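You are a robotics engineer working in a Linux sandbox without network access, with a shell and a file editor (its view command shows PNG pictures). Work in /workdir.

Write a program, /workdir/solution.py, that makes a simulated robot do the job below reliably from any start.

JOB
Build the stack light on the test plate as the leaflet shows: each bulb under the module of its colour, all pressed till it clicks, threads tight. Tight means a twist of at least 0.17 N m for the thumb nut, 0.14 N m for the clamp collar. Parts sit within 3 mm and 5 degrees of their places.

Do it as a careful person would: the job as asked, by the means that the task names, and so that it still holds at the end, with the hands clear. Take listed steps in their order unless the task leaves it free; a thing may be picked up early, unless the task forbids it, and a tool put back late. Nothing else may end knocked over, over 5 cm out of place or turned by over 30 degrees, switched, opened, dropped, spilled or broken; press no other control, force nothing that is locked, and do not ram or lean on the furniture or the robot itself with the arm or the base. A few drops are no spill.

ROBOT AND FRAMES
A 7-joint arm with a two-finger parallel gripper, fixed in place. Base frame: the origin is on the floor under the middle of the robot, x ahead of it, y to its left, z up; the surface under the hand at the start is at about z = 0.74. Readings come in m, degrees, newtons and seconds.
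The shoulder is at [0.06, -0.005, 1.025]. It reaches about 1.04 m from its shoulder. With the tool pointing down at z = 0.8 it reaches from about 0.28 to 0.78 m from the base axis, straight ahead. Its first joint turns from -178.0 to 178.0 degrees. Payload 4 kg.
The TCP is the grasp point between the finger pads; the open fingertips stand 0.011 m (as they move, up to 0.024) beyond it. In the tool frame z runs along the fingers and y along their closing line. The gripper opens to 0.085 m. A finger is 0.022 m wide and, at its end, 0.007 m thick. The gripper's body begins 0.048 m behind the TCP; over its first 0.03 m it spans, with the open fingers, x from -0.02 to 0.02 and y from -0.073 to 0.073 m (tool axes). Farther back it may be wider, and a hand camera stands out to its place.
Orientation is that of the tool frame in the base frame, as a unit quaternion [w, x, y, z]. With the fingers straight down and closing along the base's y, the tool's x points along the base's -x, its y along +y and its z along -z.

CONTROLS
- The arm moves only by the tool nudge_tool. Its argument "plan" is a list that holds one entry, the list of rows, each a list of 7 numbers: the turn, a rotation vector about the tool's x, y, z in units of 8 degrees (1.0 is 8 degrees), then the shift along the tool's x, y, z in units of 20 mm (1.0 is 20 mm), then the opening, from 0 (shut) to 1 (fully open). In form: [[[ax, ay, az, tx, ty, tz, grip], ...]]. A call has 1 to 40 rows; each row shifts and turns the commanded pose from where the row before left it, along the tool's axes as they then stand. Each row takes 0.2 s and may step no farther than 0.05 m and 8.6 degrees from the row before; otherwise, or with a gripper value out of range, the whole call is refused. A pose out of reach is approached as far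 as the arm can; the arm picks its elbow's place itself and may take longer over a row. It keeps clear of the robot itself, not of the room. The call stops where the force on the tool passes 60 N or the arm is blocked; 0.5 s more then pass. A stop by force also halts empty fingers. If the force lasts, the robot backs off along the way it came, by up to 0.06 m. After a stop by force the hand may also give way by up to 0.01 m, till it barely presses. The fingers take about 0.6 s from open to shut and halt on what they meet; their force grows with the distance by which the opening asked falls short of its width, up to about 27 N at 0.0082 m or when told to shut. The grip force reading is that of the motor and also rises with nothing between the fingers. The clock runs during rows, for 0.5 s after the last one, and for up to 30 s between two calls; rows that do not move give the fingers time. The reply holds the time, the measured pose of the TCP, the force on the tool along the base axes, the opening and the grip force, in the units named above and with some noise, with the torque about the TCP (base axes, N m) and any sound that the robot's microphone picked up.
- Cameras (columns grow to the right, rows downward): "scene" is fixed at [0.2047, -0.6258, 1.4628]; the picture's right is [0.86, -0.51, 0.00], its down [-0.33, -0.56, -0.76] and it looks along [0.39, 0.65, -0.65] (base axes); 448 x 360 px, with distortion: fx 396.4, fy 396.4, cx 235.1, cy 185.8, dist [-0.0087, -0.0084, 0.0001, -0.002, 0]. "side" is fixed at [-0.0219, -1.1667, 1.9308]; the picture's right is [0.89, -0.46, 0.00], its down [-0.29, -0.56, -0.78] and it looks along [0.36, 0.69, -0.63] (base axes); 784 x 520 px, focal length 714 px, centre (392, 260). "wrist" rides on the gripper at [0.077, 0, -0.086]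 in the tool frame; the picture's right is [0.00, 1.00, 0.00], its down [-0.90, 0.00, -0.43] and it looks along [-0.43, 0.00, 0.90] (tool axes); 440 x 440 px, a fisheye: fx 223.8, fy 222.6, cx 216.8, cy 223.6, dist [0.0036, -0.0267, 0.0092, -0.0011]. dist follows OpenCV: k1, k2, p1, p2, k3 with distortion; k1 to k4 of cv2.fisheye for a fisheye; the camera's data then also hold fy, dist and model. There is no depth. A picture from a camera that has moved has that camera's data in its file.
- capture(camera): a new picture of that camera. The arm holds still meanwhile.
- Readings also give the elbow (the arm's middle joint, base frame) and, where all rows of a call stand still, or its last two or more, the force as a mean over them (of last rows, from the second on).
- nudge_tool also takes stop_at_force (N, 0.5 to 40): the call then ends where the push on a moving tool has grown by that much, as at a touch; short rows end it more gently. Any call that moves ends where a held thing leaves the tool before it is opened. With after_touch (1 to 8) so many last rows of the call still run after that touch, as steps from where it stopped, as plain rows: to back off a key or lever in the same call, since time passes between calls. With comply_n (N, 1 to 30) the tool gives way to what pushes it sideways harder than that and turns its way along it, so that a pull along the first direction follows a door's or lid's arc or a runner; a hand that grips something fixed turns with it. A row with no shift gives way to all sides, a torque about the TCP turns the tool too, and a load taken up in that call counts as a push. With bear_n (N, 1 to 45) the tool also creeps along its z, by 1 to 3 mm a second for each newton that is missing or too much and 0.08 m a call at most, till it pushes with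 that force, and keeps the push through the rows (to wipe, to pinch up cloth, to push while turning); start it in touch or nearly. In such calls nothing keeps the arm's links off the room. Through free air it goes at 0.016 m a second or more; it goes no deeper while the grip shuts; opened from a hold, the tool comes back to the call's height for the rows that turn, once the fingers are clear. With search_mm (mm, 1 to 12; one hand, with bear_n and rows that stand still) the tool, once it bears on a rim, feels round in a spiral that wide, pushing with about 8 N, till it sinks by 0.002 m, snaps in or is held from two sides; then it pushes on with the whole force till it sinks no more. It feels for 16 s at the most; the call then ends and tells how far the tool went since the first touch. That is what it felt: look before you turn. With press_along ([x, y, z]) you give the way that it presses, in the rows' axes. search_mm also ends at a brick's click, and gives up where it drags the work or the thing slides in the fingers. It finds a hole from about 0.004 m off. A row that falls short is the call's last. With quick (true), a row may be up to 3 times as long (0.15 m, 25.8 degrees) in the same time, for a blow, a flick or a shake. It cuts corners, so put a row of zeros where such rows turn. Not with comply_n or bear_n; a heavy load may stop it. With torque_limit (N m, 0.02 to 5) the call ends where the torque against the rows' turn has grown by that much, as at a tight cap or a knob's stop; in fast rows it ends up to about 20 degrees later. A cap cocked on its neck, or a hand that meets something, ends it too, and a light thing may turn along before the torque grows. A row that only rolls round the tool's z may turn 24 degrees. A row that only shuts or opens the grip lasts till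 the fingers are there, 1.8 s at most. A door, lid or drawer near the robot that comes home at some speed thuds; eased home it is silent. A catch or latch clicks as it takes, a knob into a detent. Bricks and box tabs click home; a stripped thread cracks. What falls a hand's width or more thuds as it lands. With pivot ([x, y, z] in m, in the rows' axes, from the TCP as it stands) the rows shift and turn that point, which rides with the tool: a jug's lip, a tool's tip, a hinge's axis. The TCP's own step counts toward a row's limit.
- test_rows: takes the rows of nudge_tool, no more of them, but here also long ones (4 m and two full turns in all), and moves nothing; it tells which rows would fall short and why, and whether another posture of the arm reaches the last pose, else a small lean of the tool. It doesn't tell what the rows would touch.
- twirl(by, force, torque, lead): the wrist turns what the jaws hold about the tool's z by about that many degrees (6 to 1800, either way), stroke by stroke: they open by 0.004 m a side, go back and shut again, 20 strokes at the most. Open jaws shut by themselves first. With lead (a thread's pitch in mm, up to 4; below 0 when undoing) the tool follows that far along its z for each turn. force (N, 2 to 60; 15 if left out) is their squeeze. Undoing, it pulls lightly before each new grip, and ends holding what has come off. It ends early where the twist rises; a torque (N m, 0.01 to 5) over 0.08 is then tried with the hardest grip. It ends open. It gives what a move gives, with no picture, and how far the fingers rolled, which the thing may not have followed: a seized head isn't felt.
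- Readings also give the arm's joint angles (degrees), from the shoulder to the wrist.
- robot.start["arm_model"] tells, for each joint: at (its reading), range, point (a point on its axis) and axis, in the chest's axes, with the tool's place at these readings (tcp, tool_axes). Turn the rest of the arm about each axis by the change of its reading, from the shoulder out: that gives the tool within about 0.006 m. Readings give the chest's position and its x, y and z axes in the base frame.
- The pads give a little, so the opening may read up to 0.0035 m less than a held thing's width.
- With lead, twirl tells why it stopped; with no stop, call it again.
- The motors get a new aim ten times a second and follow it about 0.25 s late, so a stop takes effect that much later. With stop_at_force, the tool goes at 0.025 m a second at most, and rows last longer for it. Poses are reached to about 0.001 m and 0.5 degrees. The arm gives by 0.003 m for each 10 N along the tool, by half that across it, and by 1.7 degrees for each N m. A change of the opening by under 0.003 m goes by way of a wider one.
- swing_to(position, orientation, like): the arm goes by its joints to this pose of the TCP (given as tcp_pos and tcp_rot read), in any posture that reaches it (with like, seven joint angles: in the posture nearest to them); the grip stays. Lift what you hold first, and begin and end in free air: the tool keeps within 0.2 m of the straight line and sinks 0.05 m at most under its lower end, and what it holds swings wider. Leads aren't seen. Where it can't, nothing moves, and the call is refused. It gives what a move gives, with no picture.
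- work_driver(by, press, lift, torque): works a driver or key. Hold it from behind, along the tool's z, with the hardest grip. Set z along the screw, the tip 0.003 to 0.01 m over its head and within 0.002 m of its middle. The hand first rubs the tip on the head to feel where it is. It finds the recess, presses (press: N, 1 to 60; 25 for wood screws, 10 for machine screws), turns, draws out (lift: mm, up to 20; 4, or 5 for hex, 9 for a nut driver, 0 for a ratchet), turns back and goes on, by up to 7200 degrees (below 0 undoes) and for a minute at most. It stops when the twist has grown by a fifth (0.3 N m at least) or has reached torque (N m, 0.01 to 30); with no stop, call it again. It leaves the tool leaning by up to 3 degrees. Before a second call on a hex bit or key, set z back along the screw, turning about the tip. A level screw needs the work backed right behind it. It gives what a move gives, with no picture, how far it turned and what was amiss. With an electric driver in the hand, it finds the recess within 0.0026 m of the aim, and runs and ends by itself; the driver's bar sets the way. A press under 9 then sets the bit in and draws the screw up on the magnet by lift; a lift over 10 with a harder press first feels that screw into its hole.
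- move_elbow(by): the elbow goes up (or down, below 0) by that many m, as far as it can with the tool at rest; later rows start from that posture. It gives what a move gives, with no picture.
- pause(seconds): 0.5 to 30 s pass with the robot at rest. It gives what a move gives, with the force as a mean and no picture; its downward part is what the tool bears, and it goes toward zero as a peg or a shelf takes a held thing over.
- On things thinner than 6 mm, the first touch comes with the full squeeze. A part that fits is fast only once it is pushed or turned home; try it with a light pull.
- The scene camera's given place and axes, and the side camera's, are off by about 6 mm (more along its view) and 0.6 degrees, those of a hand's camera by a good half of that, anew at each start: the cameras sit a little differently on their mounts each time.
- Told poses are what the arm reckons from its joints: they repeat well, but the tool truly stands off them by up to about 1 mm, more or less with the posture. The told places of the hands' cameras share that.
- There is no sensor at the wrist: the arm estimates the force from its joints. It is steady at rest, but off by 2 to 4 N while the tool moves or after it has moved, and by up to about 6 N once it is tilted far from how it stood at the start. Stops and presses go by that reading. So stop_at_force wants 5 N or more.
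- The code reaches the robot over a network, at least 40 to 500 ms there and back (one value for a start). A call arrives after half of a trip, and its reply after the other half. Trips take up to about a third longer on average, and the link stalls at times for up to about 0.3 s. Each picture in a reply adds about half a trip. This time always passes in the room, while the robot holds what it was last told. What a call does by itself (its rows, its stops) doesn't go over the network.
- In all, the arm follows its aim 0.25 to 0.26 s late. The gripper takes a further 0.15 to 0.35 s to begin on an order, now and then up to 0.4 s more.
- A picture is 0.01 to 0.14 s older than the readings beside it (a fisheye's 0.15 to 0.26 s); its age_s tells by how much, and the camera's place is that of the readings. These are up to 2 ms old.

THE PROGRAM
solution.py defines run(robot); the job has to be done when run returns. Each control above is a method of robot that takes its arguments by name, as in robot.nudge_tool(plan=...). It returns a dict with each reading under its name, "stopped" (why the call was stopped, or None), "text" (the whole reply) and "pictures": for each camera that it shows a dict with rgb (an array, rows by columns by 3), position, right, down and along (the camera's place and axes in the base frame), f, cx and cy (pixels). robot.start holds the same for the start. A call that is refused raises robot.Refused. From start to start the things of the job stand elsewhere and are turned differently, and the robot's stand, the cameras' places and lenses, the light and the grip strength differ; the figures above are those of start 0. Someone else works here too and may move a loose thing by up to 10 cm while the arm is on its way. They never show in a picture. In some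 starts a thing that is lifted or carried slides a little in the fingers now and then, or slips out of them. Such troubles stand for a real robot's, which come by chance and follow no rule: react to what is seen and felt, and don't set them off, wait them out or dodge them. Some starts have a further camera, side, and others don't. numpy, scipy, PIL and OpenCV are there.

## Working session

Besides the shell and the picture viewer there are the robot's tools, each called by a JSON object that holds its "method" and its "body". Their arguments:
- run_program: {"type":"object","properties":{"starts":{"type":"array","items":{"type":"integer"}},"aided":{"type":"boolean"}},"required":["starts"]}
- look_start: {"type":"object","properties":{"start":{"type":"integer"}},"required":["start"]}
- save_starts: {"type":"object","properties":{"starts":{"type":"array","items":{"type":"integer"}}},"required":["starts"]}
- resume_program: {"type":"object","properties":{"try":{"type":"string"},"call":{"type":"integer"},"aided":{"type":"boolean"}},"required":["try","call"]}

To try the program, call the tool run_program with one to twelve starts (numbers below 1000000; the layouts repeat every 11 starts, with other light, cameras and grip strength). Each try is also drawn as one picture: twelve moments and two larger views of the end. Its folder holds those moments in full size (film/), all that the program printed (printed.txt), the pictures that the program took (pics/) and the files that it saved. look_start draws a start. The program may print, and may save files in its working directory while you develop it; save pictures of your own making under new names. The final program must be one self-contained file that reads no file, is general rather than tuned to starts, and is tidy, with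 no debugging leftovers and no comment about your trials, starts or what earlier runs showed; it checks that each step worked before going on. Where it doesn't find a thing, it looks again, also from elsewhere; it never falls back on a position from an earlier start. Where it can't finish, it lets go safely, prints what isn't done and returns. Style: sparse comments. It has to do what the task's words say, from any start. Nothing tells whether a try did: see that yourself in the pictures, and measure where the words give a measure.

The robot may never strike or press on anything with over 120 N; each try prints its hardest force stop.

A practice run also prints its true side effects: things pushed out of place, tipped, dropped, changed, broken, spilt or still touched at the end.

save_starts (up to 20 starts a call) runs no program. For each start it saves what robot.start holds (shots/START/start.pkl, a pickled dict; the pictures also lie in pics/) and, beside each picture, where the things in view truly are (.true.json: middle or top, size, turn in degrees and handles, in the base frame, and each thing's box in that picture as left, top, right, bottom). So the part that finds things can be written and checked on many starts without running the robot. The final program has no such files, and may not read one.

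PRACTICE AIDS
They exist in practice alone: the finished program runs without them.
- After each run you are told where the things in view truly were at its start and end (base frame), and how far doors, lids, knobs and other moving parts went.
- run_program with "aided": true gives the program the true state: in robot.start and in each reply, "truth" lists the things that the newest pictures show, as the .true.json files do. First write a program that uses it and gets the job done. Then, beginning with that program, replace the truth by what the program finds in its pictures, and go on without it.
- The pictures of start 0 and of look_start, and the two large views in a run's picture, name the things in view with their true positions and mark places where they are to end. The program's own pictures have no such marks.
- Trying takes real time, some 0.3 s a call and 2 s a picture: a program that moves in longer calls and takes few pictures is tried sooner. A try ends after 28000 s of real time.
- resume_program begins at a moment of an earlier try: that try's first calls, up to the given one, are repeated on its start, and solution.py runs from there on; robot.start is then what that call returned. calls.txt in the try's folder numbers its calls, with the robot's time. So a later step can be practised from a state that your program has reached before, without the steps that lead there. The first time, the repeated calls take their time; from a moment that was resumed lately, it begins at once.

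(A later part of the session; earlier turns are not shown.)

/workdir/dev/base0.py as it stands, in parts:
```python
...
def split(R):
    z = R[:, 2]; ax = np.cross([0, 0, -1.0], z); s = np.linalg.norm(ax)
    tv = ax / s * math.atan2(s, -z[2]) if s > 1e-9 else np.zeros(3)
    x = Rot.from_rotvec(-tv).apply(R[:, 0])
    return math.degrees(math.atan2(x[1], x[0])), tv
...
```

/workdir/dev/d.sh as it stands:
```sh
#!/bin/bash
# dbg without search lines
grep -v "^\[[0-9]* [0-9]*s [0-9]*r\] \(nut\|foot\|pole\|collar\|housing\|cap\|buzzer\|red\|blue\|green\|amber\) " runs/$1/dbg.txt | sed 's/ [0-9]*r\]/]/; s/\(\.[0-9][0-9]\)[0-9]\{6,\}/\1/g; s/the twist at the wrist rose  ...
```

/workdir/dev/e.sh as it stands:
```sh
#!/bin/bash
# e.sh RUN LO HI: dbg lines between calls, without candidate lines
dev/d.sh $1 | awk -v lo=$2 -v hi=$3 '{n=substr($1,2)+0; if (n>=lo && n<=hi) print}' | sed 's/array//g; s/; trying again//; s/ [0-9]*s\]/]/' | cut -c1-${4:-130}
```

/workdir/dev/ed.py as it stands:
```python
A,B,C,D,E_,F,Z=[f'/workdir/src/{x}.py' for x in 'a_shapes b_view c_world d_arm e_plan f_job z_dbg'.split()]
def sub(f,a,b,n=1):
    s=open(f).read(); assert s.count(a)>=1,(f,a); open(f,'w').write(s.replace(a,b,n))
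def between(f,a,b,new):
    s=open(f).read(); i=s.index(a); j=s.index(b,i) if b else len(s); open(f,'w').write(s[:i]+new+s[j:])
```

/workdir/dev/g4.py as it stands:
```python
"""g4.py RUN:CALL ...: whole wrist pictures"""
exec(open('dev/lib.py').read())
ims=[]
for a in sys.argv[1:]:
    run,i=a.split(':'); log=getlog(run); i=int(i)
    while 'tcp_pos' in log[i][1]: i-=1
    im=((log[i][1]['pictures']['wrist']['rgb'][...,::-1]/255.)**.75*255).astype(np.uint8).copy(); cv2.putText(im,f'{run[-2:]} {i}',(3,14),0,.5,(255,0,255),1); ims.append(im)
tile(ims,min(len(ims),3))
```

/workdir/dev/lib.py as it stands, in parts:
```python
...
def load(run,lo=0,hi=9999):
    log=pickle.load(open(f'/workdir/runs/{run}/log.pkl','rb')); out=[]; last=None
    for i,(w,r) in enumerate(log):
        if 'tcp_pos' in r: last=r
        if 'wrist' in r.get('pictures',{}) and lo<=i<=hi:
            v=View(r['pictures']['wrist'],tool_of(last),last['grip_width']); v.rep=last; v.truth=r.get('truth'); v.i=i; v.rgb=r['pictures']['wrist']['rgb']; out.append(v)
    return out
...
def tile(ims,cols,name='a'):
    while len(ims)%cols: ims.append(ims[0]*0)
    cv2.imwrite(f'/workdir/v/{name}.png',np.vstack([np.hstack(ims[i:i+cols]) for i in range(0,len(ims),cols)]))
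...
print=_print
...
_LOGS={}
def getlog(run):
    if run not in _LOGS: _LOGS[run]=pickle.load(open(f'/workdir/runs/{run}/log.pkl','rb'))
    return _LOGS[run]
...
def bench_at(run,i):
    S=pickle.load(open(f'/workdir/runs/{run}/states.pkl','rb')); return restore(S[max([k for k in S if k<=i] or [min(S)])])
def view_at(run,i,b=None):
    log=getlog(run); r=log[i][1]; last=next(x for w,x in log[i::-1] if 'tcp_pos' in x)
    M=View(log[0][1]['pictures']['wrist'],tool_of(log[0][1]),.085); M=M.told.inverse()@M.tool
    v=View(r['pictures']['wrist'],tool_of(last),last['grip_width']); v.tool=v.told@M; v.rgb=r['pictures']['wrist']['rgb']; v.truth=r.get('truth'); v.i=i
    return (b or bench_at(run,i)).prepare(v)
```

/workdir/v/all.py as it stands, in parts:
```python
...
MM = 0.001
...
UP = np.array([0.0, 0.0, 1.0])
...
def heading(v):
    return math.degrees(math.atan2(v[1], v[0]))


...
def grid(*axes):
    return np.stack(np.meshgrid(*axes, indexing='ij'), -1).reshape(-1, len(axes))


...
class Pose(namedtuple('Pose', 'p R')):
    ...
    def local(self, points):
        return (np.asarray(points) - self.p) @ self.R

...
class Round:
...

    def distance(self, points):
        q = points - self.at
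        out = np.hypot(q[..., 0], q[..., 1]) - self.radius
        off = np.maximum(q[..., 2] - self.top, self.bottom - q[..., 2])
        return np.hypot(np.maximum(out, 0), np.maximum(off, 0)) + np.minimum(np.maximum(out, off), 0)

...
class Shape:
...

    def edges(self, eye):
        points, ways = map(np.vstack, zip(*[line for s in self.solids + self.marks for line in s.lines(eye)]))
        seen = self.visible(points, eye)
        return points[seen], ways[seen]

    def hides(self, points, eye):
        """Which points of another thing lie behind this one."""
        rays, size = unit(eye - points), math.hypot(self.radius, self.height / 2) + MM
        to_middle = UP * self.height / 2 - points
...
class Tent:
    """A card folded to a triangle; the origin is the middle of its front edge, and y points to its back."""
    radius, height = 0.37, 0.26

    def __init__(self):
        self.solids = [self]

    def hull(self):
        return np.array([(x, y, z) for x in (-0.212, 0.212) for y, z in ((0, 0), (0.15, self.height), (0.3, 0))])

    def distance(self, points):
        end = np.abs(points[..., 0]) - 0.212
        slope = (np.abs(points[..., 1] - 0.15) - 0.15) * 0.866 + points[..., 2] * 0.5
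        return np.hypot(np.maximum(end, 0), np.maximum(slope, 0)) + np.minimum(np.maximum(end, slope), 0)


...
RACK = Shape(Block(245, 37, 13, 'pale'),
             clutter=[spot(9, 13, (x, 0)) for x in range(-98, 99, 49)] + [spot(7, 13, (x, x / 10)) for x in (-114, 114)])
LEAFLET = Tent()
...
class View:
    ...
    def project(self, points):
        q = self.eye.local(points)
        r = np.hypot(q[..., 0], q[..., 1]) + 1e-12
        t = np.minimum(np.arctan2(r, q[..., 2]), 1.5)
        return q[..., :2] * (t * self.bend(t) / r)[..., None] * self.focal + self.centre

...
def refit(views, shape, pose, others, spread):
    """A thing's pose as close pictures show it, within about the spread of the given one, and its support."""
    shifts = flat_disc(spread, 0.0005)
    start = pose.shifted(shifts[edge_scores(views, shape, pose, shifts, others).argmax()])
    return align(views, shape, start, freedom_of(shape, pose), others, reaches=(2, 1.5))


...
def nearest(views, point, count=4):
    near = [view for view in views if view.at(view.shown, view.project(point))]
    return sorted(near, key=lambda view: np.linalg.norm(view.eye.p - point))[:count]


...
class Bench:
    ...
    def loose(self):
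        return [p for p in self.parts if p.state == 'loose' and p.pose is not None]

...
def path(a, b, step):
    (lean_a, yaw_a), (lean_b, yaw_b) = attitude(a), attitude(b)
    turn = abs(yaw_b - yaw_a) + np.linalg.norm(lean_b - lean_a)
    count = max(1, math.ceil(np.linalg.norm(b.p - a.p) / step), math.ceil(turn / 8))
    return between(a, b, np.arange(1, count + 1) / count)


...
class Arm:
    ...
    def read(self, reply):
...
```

```bash
cd /workdir && python dev/u7.py 023 2>&1 | cut -c1-620
```

```text
== 023_start55
   foot@28: g0* <37 foot slid in fingers> [0 1.16] g0*
   blue bulb@180: g8* DROP <194 blue bulb slipped out> [90 1.12] g-40 [0 1.2] g0*
   green bulb@251: g8* DROP <264 green bulb slipped out> [90 1.16] <270 there is no way to grip green bulb> [90 1.07] <276 there is no way to grip green bulb> [90 1.09] <282 there is no way to grip green bulb> [90 1.07] <288 there is no way to grip green bulb> [90 1.04] <294 there is no way to grip green bulb> [90 1.05] <300 there is no way to grip green bulb> [90 1.05] <306 there is no way to grip green bulb> [90 1.05] <312 there is no way to grip green bulb> [90 1.02] <318 there is no way to grip green bulb> [90 1.05] <324 there is no way to grip green bulb> [90 1.09] <330 there is no way to grip green bulb> <3
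== 023_start56
    [blue bulb 90 1.04]
   nut@72: g0* DROP <86 nut slipped out> [180 1.13] g0 [180 1.16] g-40 [90 0.86] g0 [96 0.9] g0 <174 nut slipped out> [178 1.13] g-40 [0 1.32] g0*
   pole@232: g0* DROP <246 pole slipped out> [90 0.34 !252 true 90 e820] [90 0.31 !264 true 90 e882] [90 0.46 !276 true 90 e849] [90 0.34 !282 true 90 e806] [98 0.34 !295 true 90 e878] [90 0.31 !309 true 90 e881] g-40 <316 grip on pole failed> [90 0.32 !324 true 90 e801] [90 0.31 !336 true 90 e881] [90 0.38 !352 true 90 e851] [90 0.37 !364 true 90 e880] [0 0.3 !380 true 90 e890] <380 stopped: pole was not found> <383 not done: pole is not fitted; collar is not f>
== 023_start57
   nut@44: g8 DROP <57 nut slipped out> [90 1.0] g15 [90 0.87] g-40 [0 1.21] g0*
== 023_start58
    [amber bulb 0 1.16]
   foot@28: g0* <30 foot has been moved> [0 1.15] g0*
   nut@51: g0* DROP <65 nut slipped out> [96 0.69 !71 true 0 e171] [106 0.87 !77 true 0 e126] g0 <79 nut is not as it was seen before> [106 0.65 !85 true 0 e141] [106 0.59 !91 true 0 e149] [74 0.72 !97 true 0 e126] [90 0.96] [96 0.59 !115 true 90 e5] g0 <118 nut is not as it was seen before> [74 0.56 !124 true 0 e134] [77 0.76 !136 true 90 e4] [90 0.65 !143 true 90 e5] [90 0.86] [161 0.63 !170 true 90 e4] g22(green module) [green module 0 1.1] [111 0.22 !190 true 90 e250] [90 0.74] [90 0.98] [90 0.95] g15 [90 0.88] g-40 [0 1.27] g0*
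   nut@291: g15 [0 1.22] g0*
   collar@355: g0* DROP <368 collar slipped out> [0 1.15] g0*
== 023_start59
   nut@43: g0* DROP <56 nut slipped out> [180 1.14] g-40 [90 0.95] g-40 [0 1.25] g0*
   nut@133: g0* DROP <146 nut slipped out> [0 1.31] g0*
   cap@381: g15* DROP <394 cap slipped out> [0 1.29] g8*
== 023_start60
   foot@28: g0* DROP <40 foot slipped out> [0 1.16] g0*
   nut@61: g0* DROP <76 nut slipped out> [180 1.22] g-40 [90 0.99] g-40 [0 1.29] g0*
   nut@159: g0* DROP <172 nut slipped out> [0 1.28] g0*
   red module@374: g0* DROP <388 red module slipped out> [0 1.16] g0*
== 023_start61
   pole@102: g0* DROP <115 pole slipped out> [90 0.37 !121 true 90 e1079] [0 0.28 !133 true 90 e908] [180 0.29 !145 true 90 e998] [88 0.24 !157 true 90 e1128] [90 0.3 !171 true 90 e887] <171 stopped: pole was not found> <173 not done: pole is not fitted; collar is not f>
== 023_start62
    [housing 0 1.16]
   nut@79: g0* DROP <92 nut slipped out> [0 1.32] g0*
   green bulb@221: g0* DROP <235 green bulb slipped out> [90 1.08] g0 [90 1.08] g-40 [0 1.11] g0*
== 023_start63
   nut@85: g0* DROP <98 nut slipped out> [1 1.17] g0*
   collar@154: g8 <158 collar has been moved> [0 1.11] g15 [0 1.22] g0*
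   buzzer@354: g0* DROP <368 buzzer slipped out> [0 1.21] g0*
== 023_start64
   foot@28: g0* <38 foot slipped out> [0 1.08] g0*
   pole@127: g0* DROP <142 pole slipped out> [90 0.3 !156 true 20 e66] [0 0.27 !170 true 20 e26] [90 0.28 !185 true 20 e312] [19 0.31 !201 true 20 e22] [20 0.58] <215 stopped: pole was not found> <217 not done: pole is not fitted; collar is not f>
== 023_start65
   foot@27: g0* <37 foot slipped out> [0 1.09] g0* DROP <59 foot slipped out> [1 0.97] g0*
   nut@88: g0* DROP <103 nut slipped out> [79 0.31 !117 true 0 e123] [90 0.32 !129 true 0 e172] [80 0.58 !141 true 0 e376] [none] g36(buzzer) [buzzer 0 1.2] g8(housing) <170 nut has been moved> [none] [90 0.33 !189 true 0 e171] [90 0.47 !201 true 0 e303] [90 0.35 !207 true 0 e273] [106 0.36 !219 true 0 e172] [71 0.33 !231 true 0 e168] g8(housing) <233 nut has been moved> [87 0.33 !239 true 0 e96] [121 0.33 !251 true 0 e167] [90 0.49 !263 true 0 e307] [90 0.39 !276 true 0 e173] g8(housing) <278 nut has been moved> [180 0.33 !284 true 0 e116] [90 0.32 !296 true 0 e171] [90 0.49 !310 true 0 e306] [73 0.41 !324 true 
== 023_start67
    [blue bulb 90 0.88]
   nut@74: g0* DROP <88 nut slipped out> [0 1.14] g0* <105 nut has been moved> [0 1.19] g0*
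   housing@186: g0* DROP <200 housing slipped out> [90 1.02] [90 1.11] g-40 [0 1.05] g0*
   blue bulb@254: g0(amber bulb) [amber bulb 0 1.15] g0 [90 1.09] g-40 [0 1.12] g0*
```

```bash
cd /workdir && python dev/g4.py 023_start55:270 023_start55:268 023_start58:77 023_start58:79 023_start58:118 023_start64:148; dev/e.sh 023_start58 65 260 | grep "found\|grip\|sight\|PRINT"; python - <<'E'
exec(open('dev/lib.py').read())
b=bench_at('023_start55',260); print(b.leaflet.p, heading(b.leaflet.R[:,0]), b.leaflet.local([0.774,-0.267,0.748]), b.rack.p)
b=bench_at('023_start58',60); print(b.plate.p,b.rack.p,heading(b.rack.R[:,0]), b.leaflet.p)
E
```

```text
[65] PRINT the nut slipped out of the fingers
[71] found nut 0.69 (([ 0.6352, -0.412 , 0.7643]), ([-0.99, 0. , -0.11]))
[77] found nut 0.87 (([ 0.6338, -0.3047, 0.7643]), ([-0.96, -0. , -0.27]))
[77] grip nut False 28 0
[79] sight nut [-1.8 -3. 0. ] 0.09 0.36
[79] PRINT the nut is not as it was seen before
[85] found nut 0.65 (([ 0.6334, -0.2313, 0.7653]), ([-0.96, -0. , -0.28]))
[91] found nut 0.59 (([ 0.6329, -0.3723, 0.7668]), ([-0.96, 0. , -0.28]))
[97] found nut 0.72 (([ 0.6337, -0.2792, 0.7639]), ([ 0.96, -0.01, 0.28]))
[109] found nut 0.96 (([0.8161, 0.1045, 0.7517]), ([ 0.96, -0.28, 0. ]))
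[115] found nut 0.59 (([0.8203, 0.1021, 0.7516]), ([-0.96, 0.26, -0.11]))
[115] grip nut False 25 0
[118] sight nut [-0.8 -2.3 0. ] 0.11 0.64
[118] PRINT the nut is not as it was seen before
[124] found nut 0.56 (([ 0.634 , -0.2446, 0.7631]), ([0.96, 0. , 0.28]))
[136] found nut 0.76 (([0.8152, 0.0991, 0.7515]), ([-0.27, -0.94, 0.23]))
[143] found nut 0.65 (([0.8196, 0.1013, 0.7517]), ([ 0.82, -0.58, 0. ]))
[156] found nut 0.86 (([0.8151, 0.1034, 0.7517]), ([ 0.98, -0.22, 0. ]))
[170] found nut 0.63 (([0.8184, 0.1021, 0.7505]), ([ 0.32, -0.08, -0.94]))
[170] grip green module False -45 22
[173] sight green module [-0.1 2.4 0. ] 0.61 0.92
[175] sight green module [0. 0.1 0. ] 0.56 0.85
[190] found green module 1.1 (([0.6326, 0.145 , 0.7608]), ([0., 0., 1.]))
[190] found nut 0.22 (([ 0.5746, -0.0041, 0.748 ]), ([-0.01, 0.93, -0.36]))
[196] found nut 0.74 (([0.8107, 0.0772, 0.7517]), ([ 0.99, -0.12, 0. ]))
[208] found nut 0.98 (([0.8112, 0.0777, 0.7517]), ([ 0.98, -0.2 , 0. ]))
[220] found nut 0.95 (([0.8111, 0.0769, 0.7517]), ([ 0.98, -0.17, 0. ]))
[220] grip nut False -16 15
[222] sight nut [-0.8 -0.1 0. ] 0.53 0.63
[224] sight nut [-0.3 0.1 0. ] 0.57 0.19
[240] found nut 0.88 (([0.6291, 0.0705, 0.7517]), ([ 0.13, -0.99, 0. ]))
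[240] grip nut False -88 -40
[243] sight nut [-0.9 0.8 0. ] 0.72 -0.00
[245] sight nut [0.2 0.3 0. ] 0.63 -0.15
[ 0.781 -0.124  0.74 ] -89.99999999999999 [ 0.143 -0.007  0.008] [ 0.5982 -0.1825  0.74  ]
[ 0.6078 -0.0796  0.74  ] [ 0.6447 -0.3301  0.74  ] 89.99142726194195 [ 0.801 -0.204  0.74 ]
```

View /workdir/v/a.png

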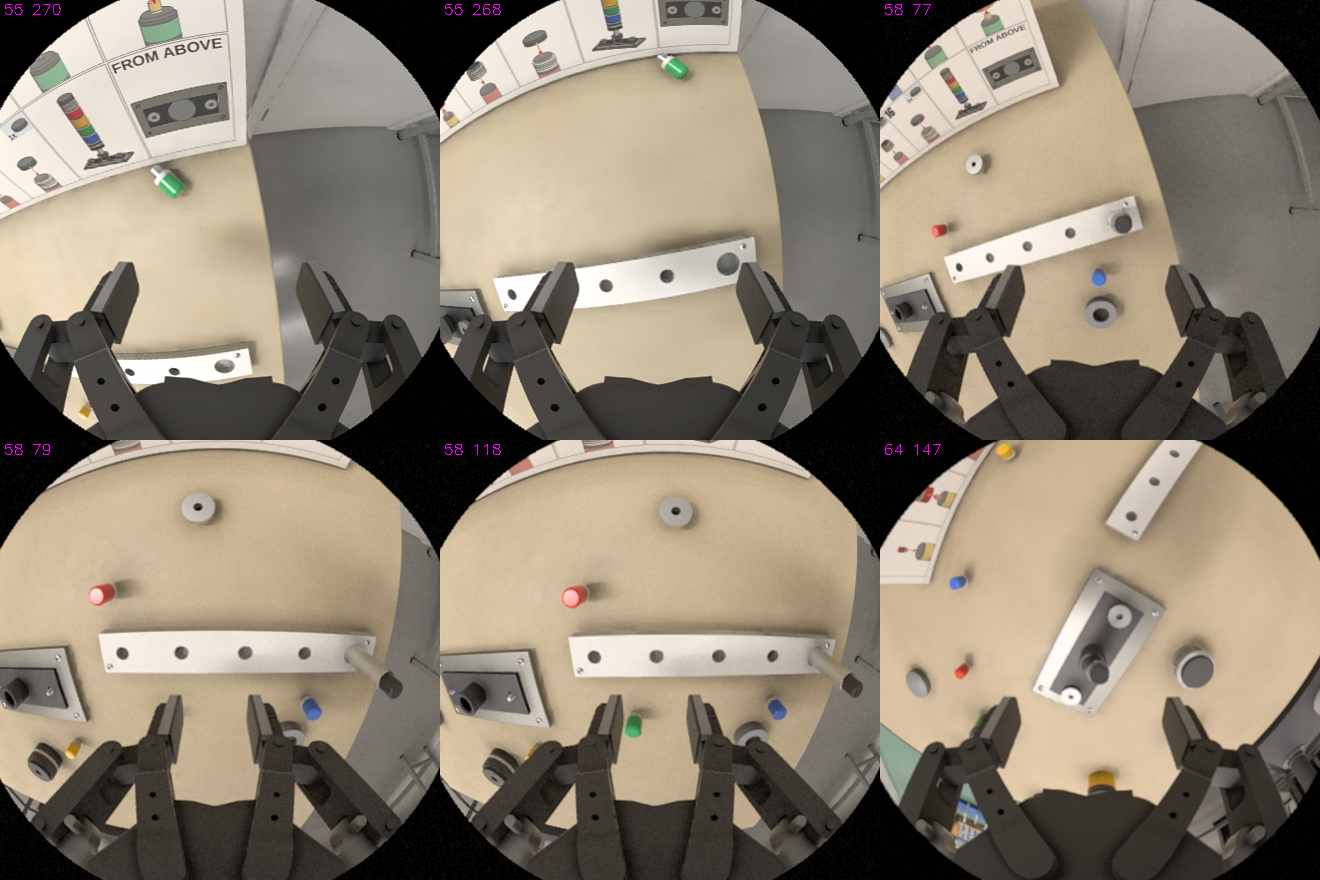

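```bash
cd /workdir && cat > dev/t11.py <<'E'
exec(open('dev/lib.py').read())
import os
def survey_views(run):
    log=getlog(run); b=bench_at(run,0); k=min(pickle.load(open(f'runs/{run}/states.pkl','rb')))
    return b,[view_at(run,i,b) for i in range(1,k+1) if 'tcp_pos' not in log[i][1]]
if __name__=='__main__':
  for d in sorted(glob.glob('runs/019*')+glob.glob('runs/023*')):
    run=os.path.basename(d); b,V=survey_views(run)
    pole=next(x for v in V for x in v.truth if 'pole' in x['name'])['centre']
    true=np.array([pole[0],pole[1]+0.0975])
    near=nearest(V,b.rack.p,5)
    p,s=refit(near,RACK,b.rack,[(q.shape,q.pose) for q in b.loose()],0.005)
    print(run,((b.rack.p[:2]-true)/MM).round(1),round(heading(b.rack.R[:,0]),1),'->',((p.p[:2]-true)/MM).round(1),round(heading(p.R[:,0]),1),round(s,2),'leaflet',(b.leaflet.p-b.plate.p)[:2].round(3),round(heading(b.leaflet.R[:,0])))
    _LOGS.clear()
E
python dev/t11.py
```

```text
019_start44 [ 0.  -0.6] 89.8 -> [0.6 0.3] 90.1 0.76 leaflet [ 0.222 -0.19 ] -90
019_start45 [ 0.1 -0.5] 90.0 -> [0.3 0.2] 90.1 0.82 leaflet [ 0.223 -0.192] -90
019_start46 [-0.5 -0.7] 89.8 -> [0.3 0.1] 90.1 0.71 leaflet [ 0.223 -0.197] -90
019_start47 [-0.2 -0.9] 90.0 -> [0.2 0.4] 90.1 0.76 leaflet [ 0.198 -0.124] -90
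019_start48 [ 0.  -0.7] 89.9 -> [0.4 0.1] 90.1 0.7 leaflet [ 0.187 -0.194] -84
019_start49 [ 0.3 -1.1] 90.0 -> [ 0.3 -0.1] 90.0 0.83 leaflet [ 0.21 -0.19] -90
019_start50 [0.7 1.1] 90.2 -> [0.3 2.1] 90.2 0.76 leaflet [ 0.215 -0.188] -90
019_start51 [ 0.9 -1.2] 90.1 -> [ 0.7 -0.5] 90.1 0.75 leaflet [ 0.182 -0.19 ] -84
019_start52 [-0.5 -0.4] 89.9 -> [0.1 0.6] 90.0 0.71 leaflet [ 0.215 -0.173] -93
019_start53 [ 0.4 -0.8] 89.9 -> [1.1 0. ] 90.0 0.81 leaflet [ 0.222 -0.194] -90
019_start54 [ 0.1 -0.2] 90.0 -> [0.4 0.7] 90.0 0.77 leaflet [ 0.221 -0.195] -90
023_start55 [0.2 0. ] 90.2 -> [0.3 0.6] 90.2 0.79 leaflet [ 0.223 -0.194] -90
023_start56 [ 0.5 -0.5] 90.3 -> [-0.7  0.6] 90.2 0.69 leaflet [ 0.224 -0.188] -90
023_start57 [0.5 0.6] 90.2 -> [0.3 1.8] 90.2 0.76 leaflet [ 0.224 -0.191] -90
023_start58 [-3.3  2.4] 90.0 -> [-0.3  0.5] 90.0 0.76 leaflet [ 0.193 -0.124] -90
023_start59 [ 0.6 -0.1] 90.0 -> [0.5 0.7] 90.1 0.77 leaflet [ 0.187 -0.191] -84
023_start60 [ 1.3 -0.2] 90.1 -> [0.9 0.3] 90.0 0.76 leaflet [ 0.21  -0.191] -90
023_start61 [-0.7 -0. ] 90.1 -> [-0.9  1.1] 90.1 0.8 leaflet [ 0.216 -0.191] -90
023_start62 [ 0.1 -0.6] 90.0 -> [ 0.3 -0.1] 90.1 0.78 leaflet [ 0.183 -0.19 ] -84
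023_start63 [-0.9 -0.5] 89.7 -> [0.2 0.6] 89.9 0.79 leaflet [ 0.215 -0.173] -93
023_start64 [-0.6 -0.6] 89.9 -> [-0.2  0. ] 90.0 0.76 leaflet [ 0.223 -0.194] -90
023_start65 [ 1.4 -0.8] 90.0 -> [ 1.4 -0.5] 90.0 0.79 leaflet [ 0.223 -0.193] -90
023_start67 [0.2 0.2] 90.0 -> [0.6 1.2] 90.1 0.74 leaflet [ 0.223 -0.193] -90
```

```bash
cd /workdir && python - <<'E'
exec(open('dev/ed.py').read())
sub(A,"""    radius, height = 0.37, 0.26
""","""    radius, height, round = 0.37, 0.26, False
""")
sub(A,"""    def distance(self, points):
        end = np.abs""","""    def edges(self, eye):
        slope = np.array([0, 0.5, 0.866])
        front = grid(np.linspace(-0.2, 0.2, 50), [0], [0.001])
        sides = [[x, 0, 0] + slope * s for x in (-0.21, 0.21) for s in np.linspace(0.01, 0.2, 20)]
        return np.vstack([front, sides]), np.array([[1.0, 0, 0]] * len(front) + [slope] * len(sides))

    def distance(self, points):
        end = np.abs""")
E
cat > dev/t12.py <<'E'
exec(open('dev/t11.py').read().split("if __name__")[0])
ims=[]
for d in sorted(glob.glob('runs/019*')+glob.glob('runs/023*')):
    run=os.path.basename(d); b,V=survey_views(run)
    near=nearest(V,b.leaflet(UP*0.02),6)
    p,s=refit(near,LEAFLET,b.leaflet,[(q.shape,q.pose) for q in b.loose()],0.008)
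    print(run,int(run[-2:])%11,(b.leaflet.p-b.plate.p)[:2].round(3),round(heading(b.leaflet.R[:,0])),'->',(p.p-b.plate.p)[:2].round(4),round(heading(p.R[:,0]),1),round(s,2))
    if len(ims)<6 and int(run[-2:])%2==0:
        v=near[0]; im=cv2.resize(bgr(v),None,fx=1.5,fy=1.5,interpolation=cv2.INTER_CUBIC)
        for q in v.project(p(LEAFLET.edges(0)[0])): cv2.circle(im,(int((q[0]+.5)*1.5),int((q[1]+.5)*1.5)),1,(255,0,255),-1)
        ims.append(im[:400])
    _LOGS.clear()
tile(ims,2)
E
python dev/t12.py | sort -k2,2n
```

```text
019_start44 0 [ 0.222 -0.19 ] -90 -> [ 0.2274 -0.195 ] -89.7 0.51
023_start55 0 [ 0.223 -0.194] -90 -> [ 0.2278 -0.1938] -90.1 0.64
019_start45 1 [ 0.223 -0.192] -90 -> [ 0.2302 -0.1946] -90.1 0.68
023_start56 1 [ 0.224 -0.188] -90 -> [ 0.2276 -0.1941] -89.8 0.68
023_start67 1 [ 0.223 -0.193] -90 -> [ 0.2275 -0.1939] -90.1 0.49
019_start46 2 [ 0.223 -0.197] -90 -> [ 0.2277 -0.1948] -89.8 0.52
023_start57 2 [ 0.224 -0.191] -90 -> [ 0.2278 -0.194 ] -89.9 0.56
019_start47 3 [ 0.198 -0.124] -90 -> [ 0.207  -0.1246] -89.7 0.57
023_start58 3 [ 0.193 -0.124] -90 -> [ 0.2032 -0.1244] -89.4 0.45
019_start48 4 [ 0.187 -0.194] -84 -> [ 0.196  -0.1899] -83.1 0.74
023_start59 4 [ 0.187 -0.191] -84 -> [ 0.197 -0.19 ] -83.1 0.84
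019_start49 5 [ 0.21 -0.19] -90 -> [ 0.2166 -0.1902] -90.3 0.56
023_start60 5 [ 0.21  -0.191] -90 -> [ 0.2178 -0.1911] -89.9 0.6
019_start50 6 [ 0.215 -0.188] -90 -> [ 0.2206 -0.1912] -90.0 0.39
023_start61 6 [ 0.216 -0.191] -90 -> [ 0.2211 -0.2002] -90.0 0.5
019_start51 7 [ 0.182 -0.19 ] -84 -> [ 0.1928 -0.1903] -84.5 0.82
023_start62 7 [ 0.183 -0.19 ] -84 -> [ 0.1929 -0.1902] -84.5 0.83
019_start52 8 [ 0.215 -0.173] -93 -> [ 0.2218 -0.1767] -92.8 0.57
023_start63 8 [ 0.215 -0.173] -93 -> [ 0.2228 -0.1783] -92.7 0.54
019_start53 9 [ 0.222 -0.194] -90 -> [ 0.2294 -0.195 ] -90.1 0.59
023_start64 9 [ 0.223 -0.194] -90 -> [ 0.2276 -0.1946] -90.0 0.48
019_start54 10 [ 0.221 -0.195] -90 -> [ 0.2283 -0.1942] -90.3 0.58
023_start65 10 [ 0.223 -0.193] -90 -> [ 0.2274 -0.1945] -90.2 0.55
```

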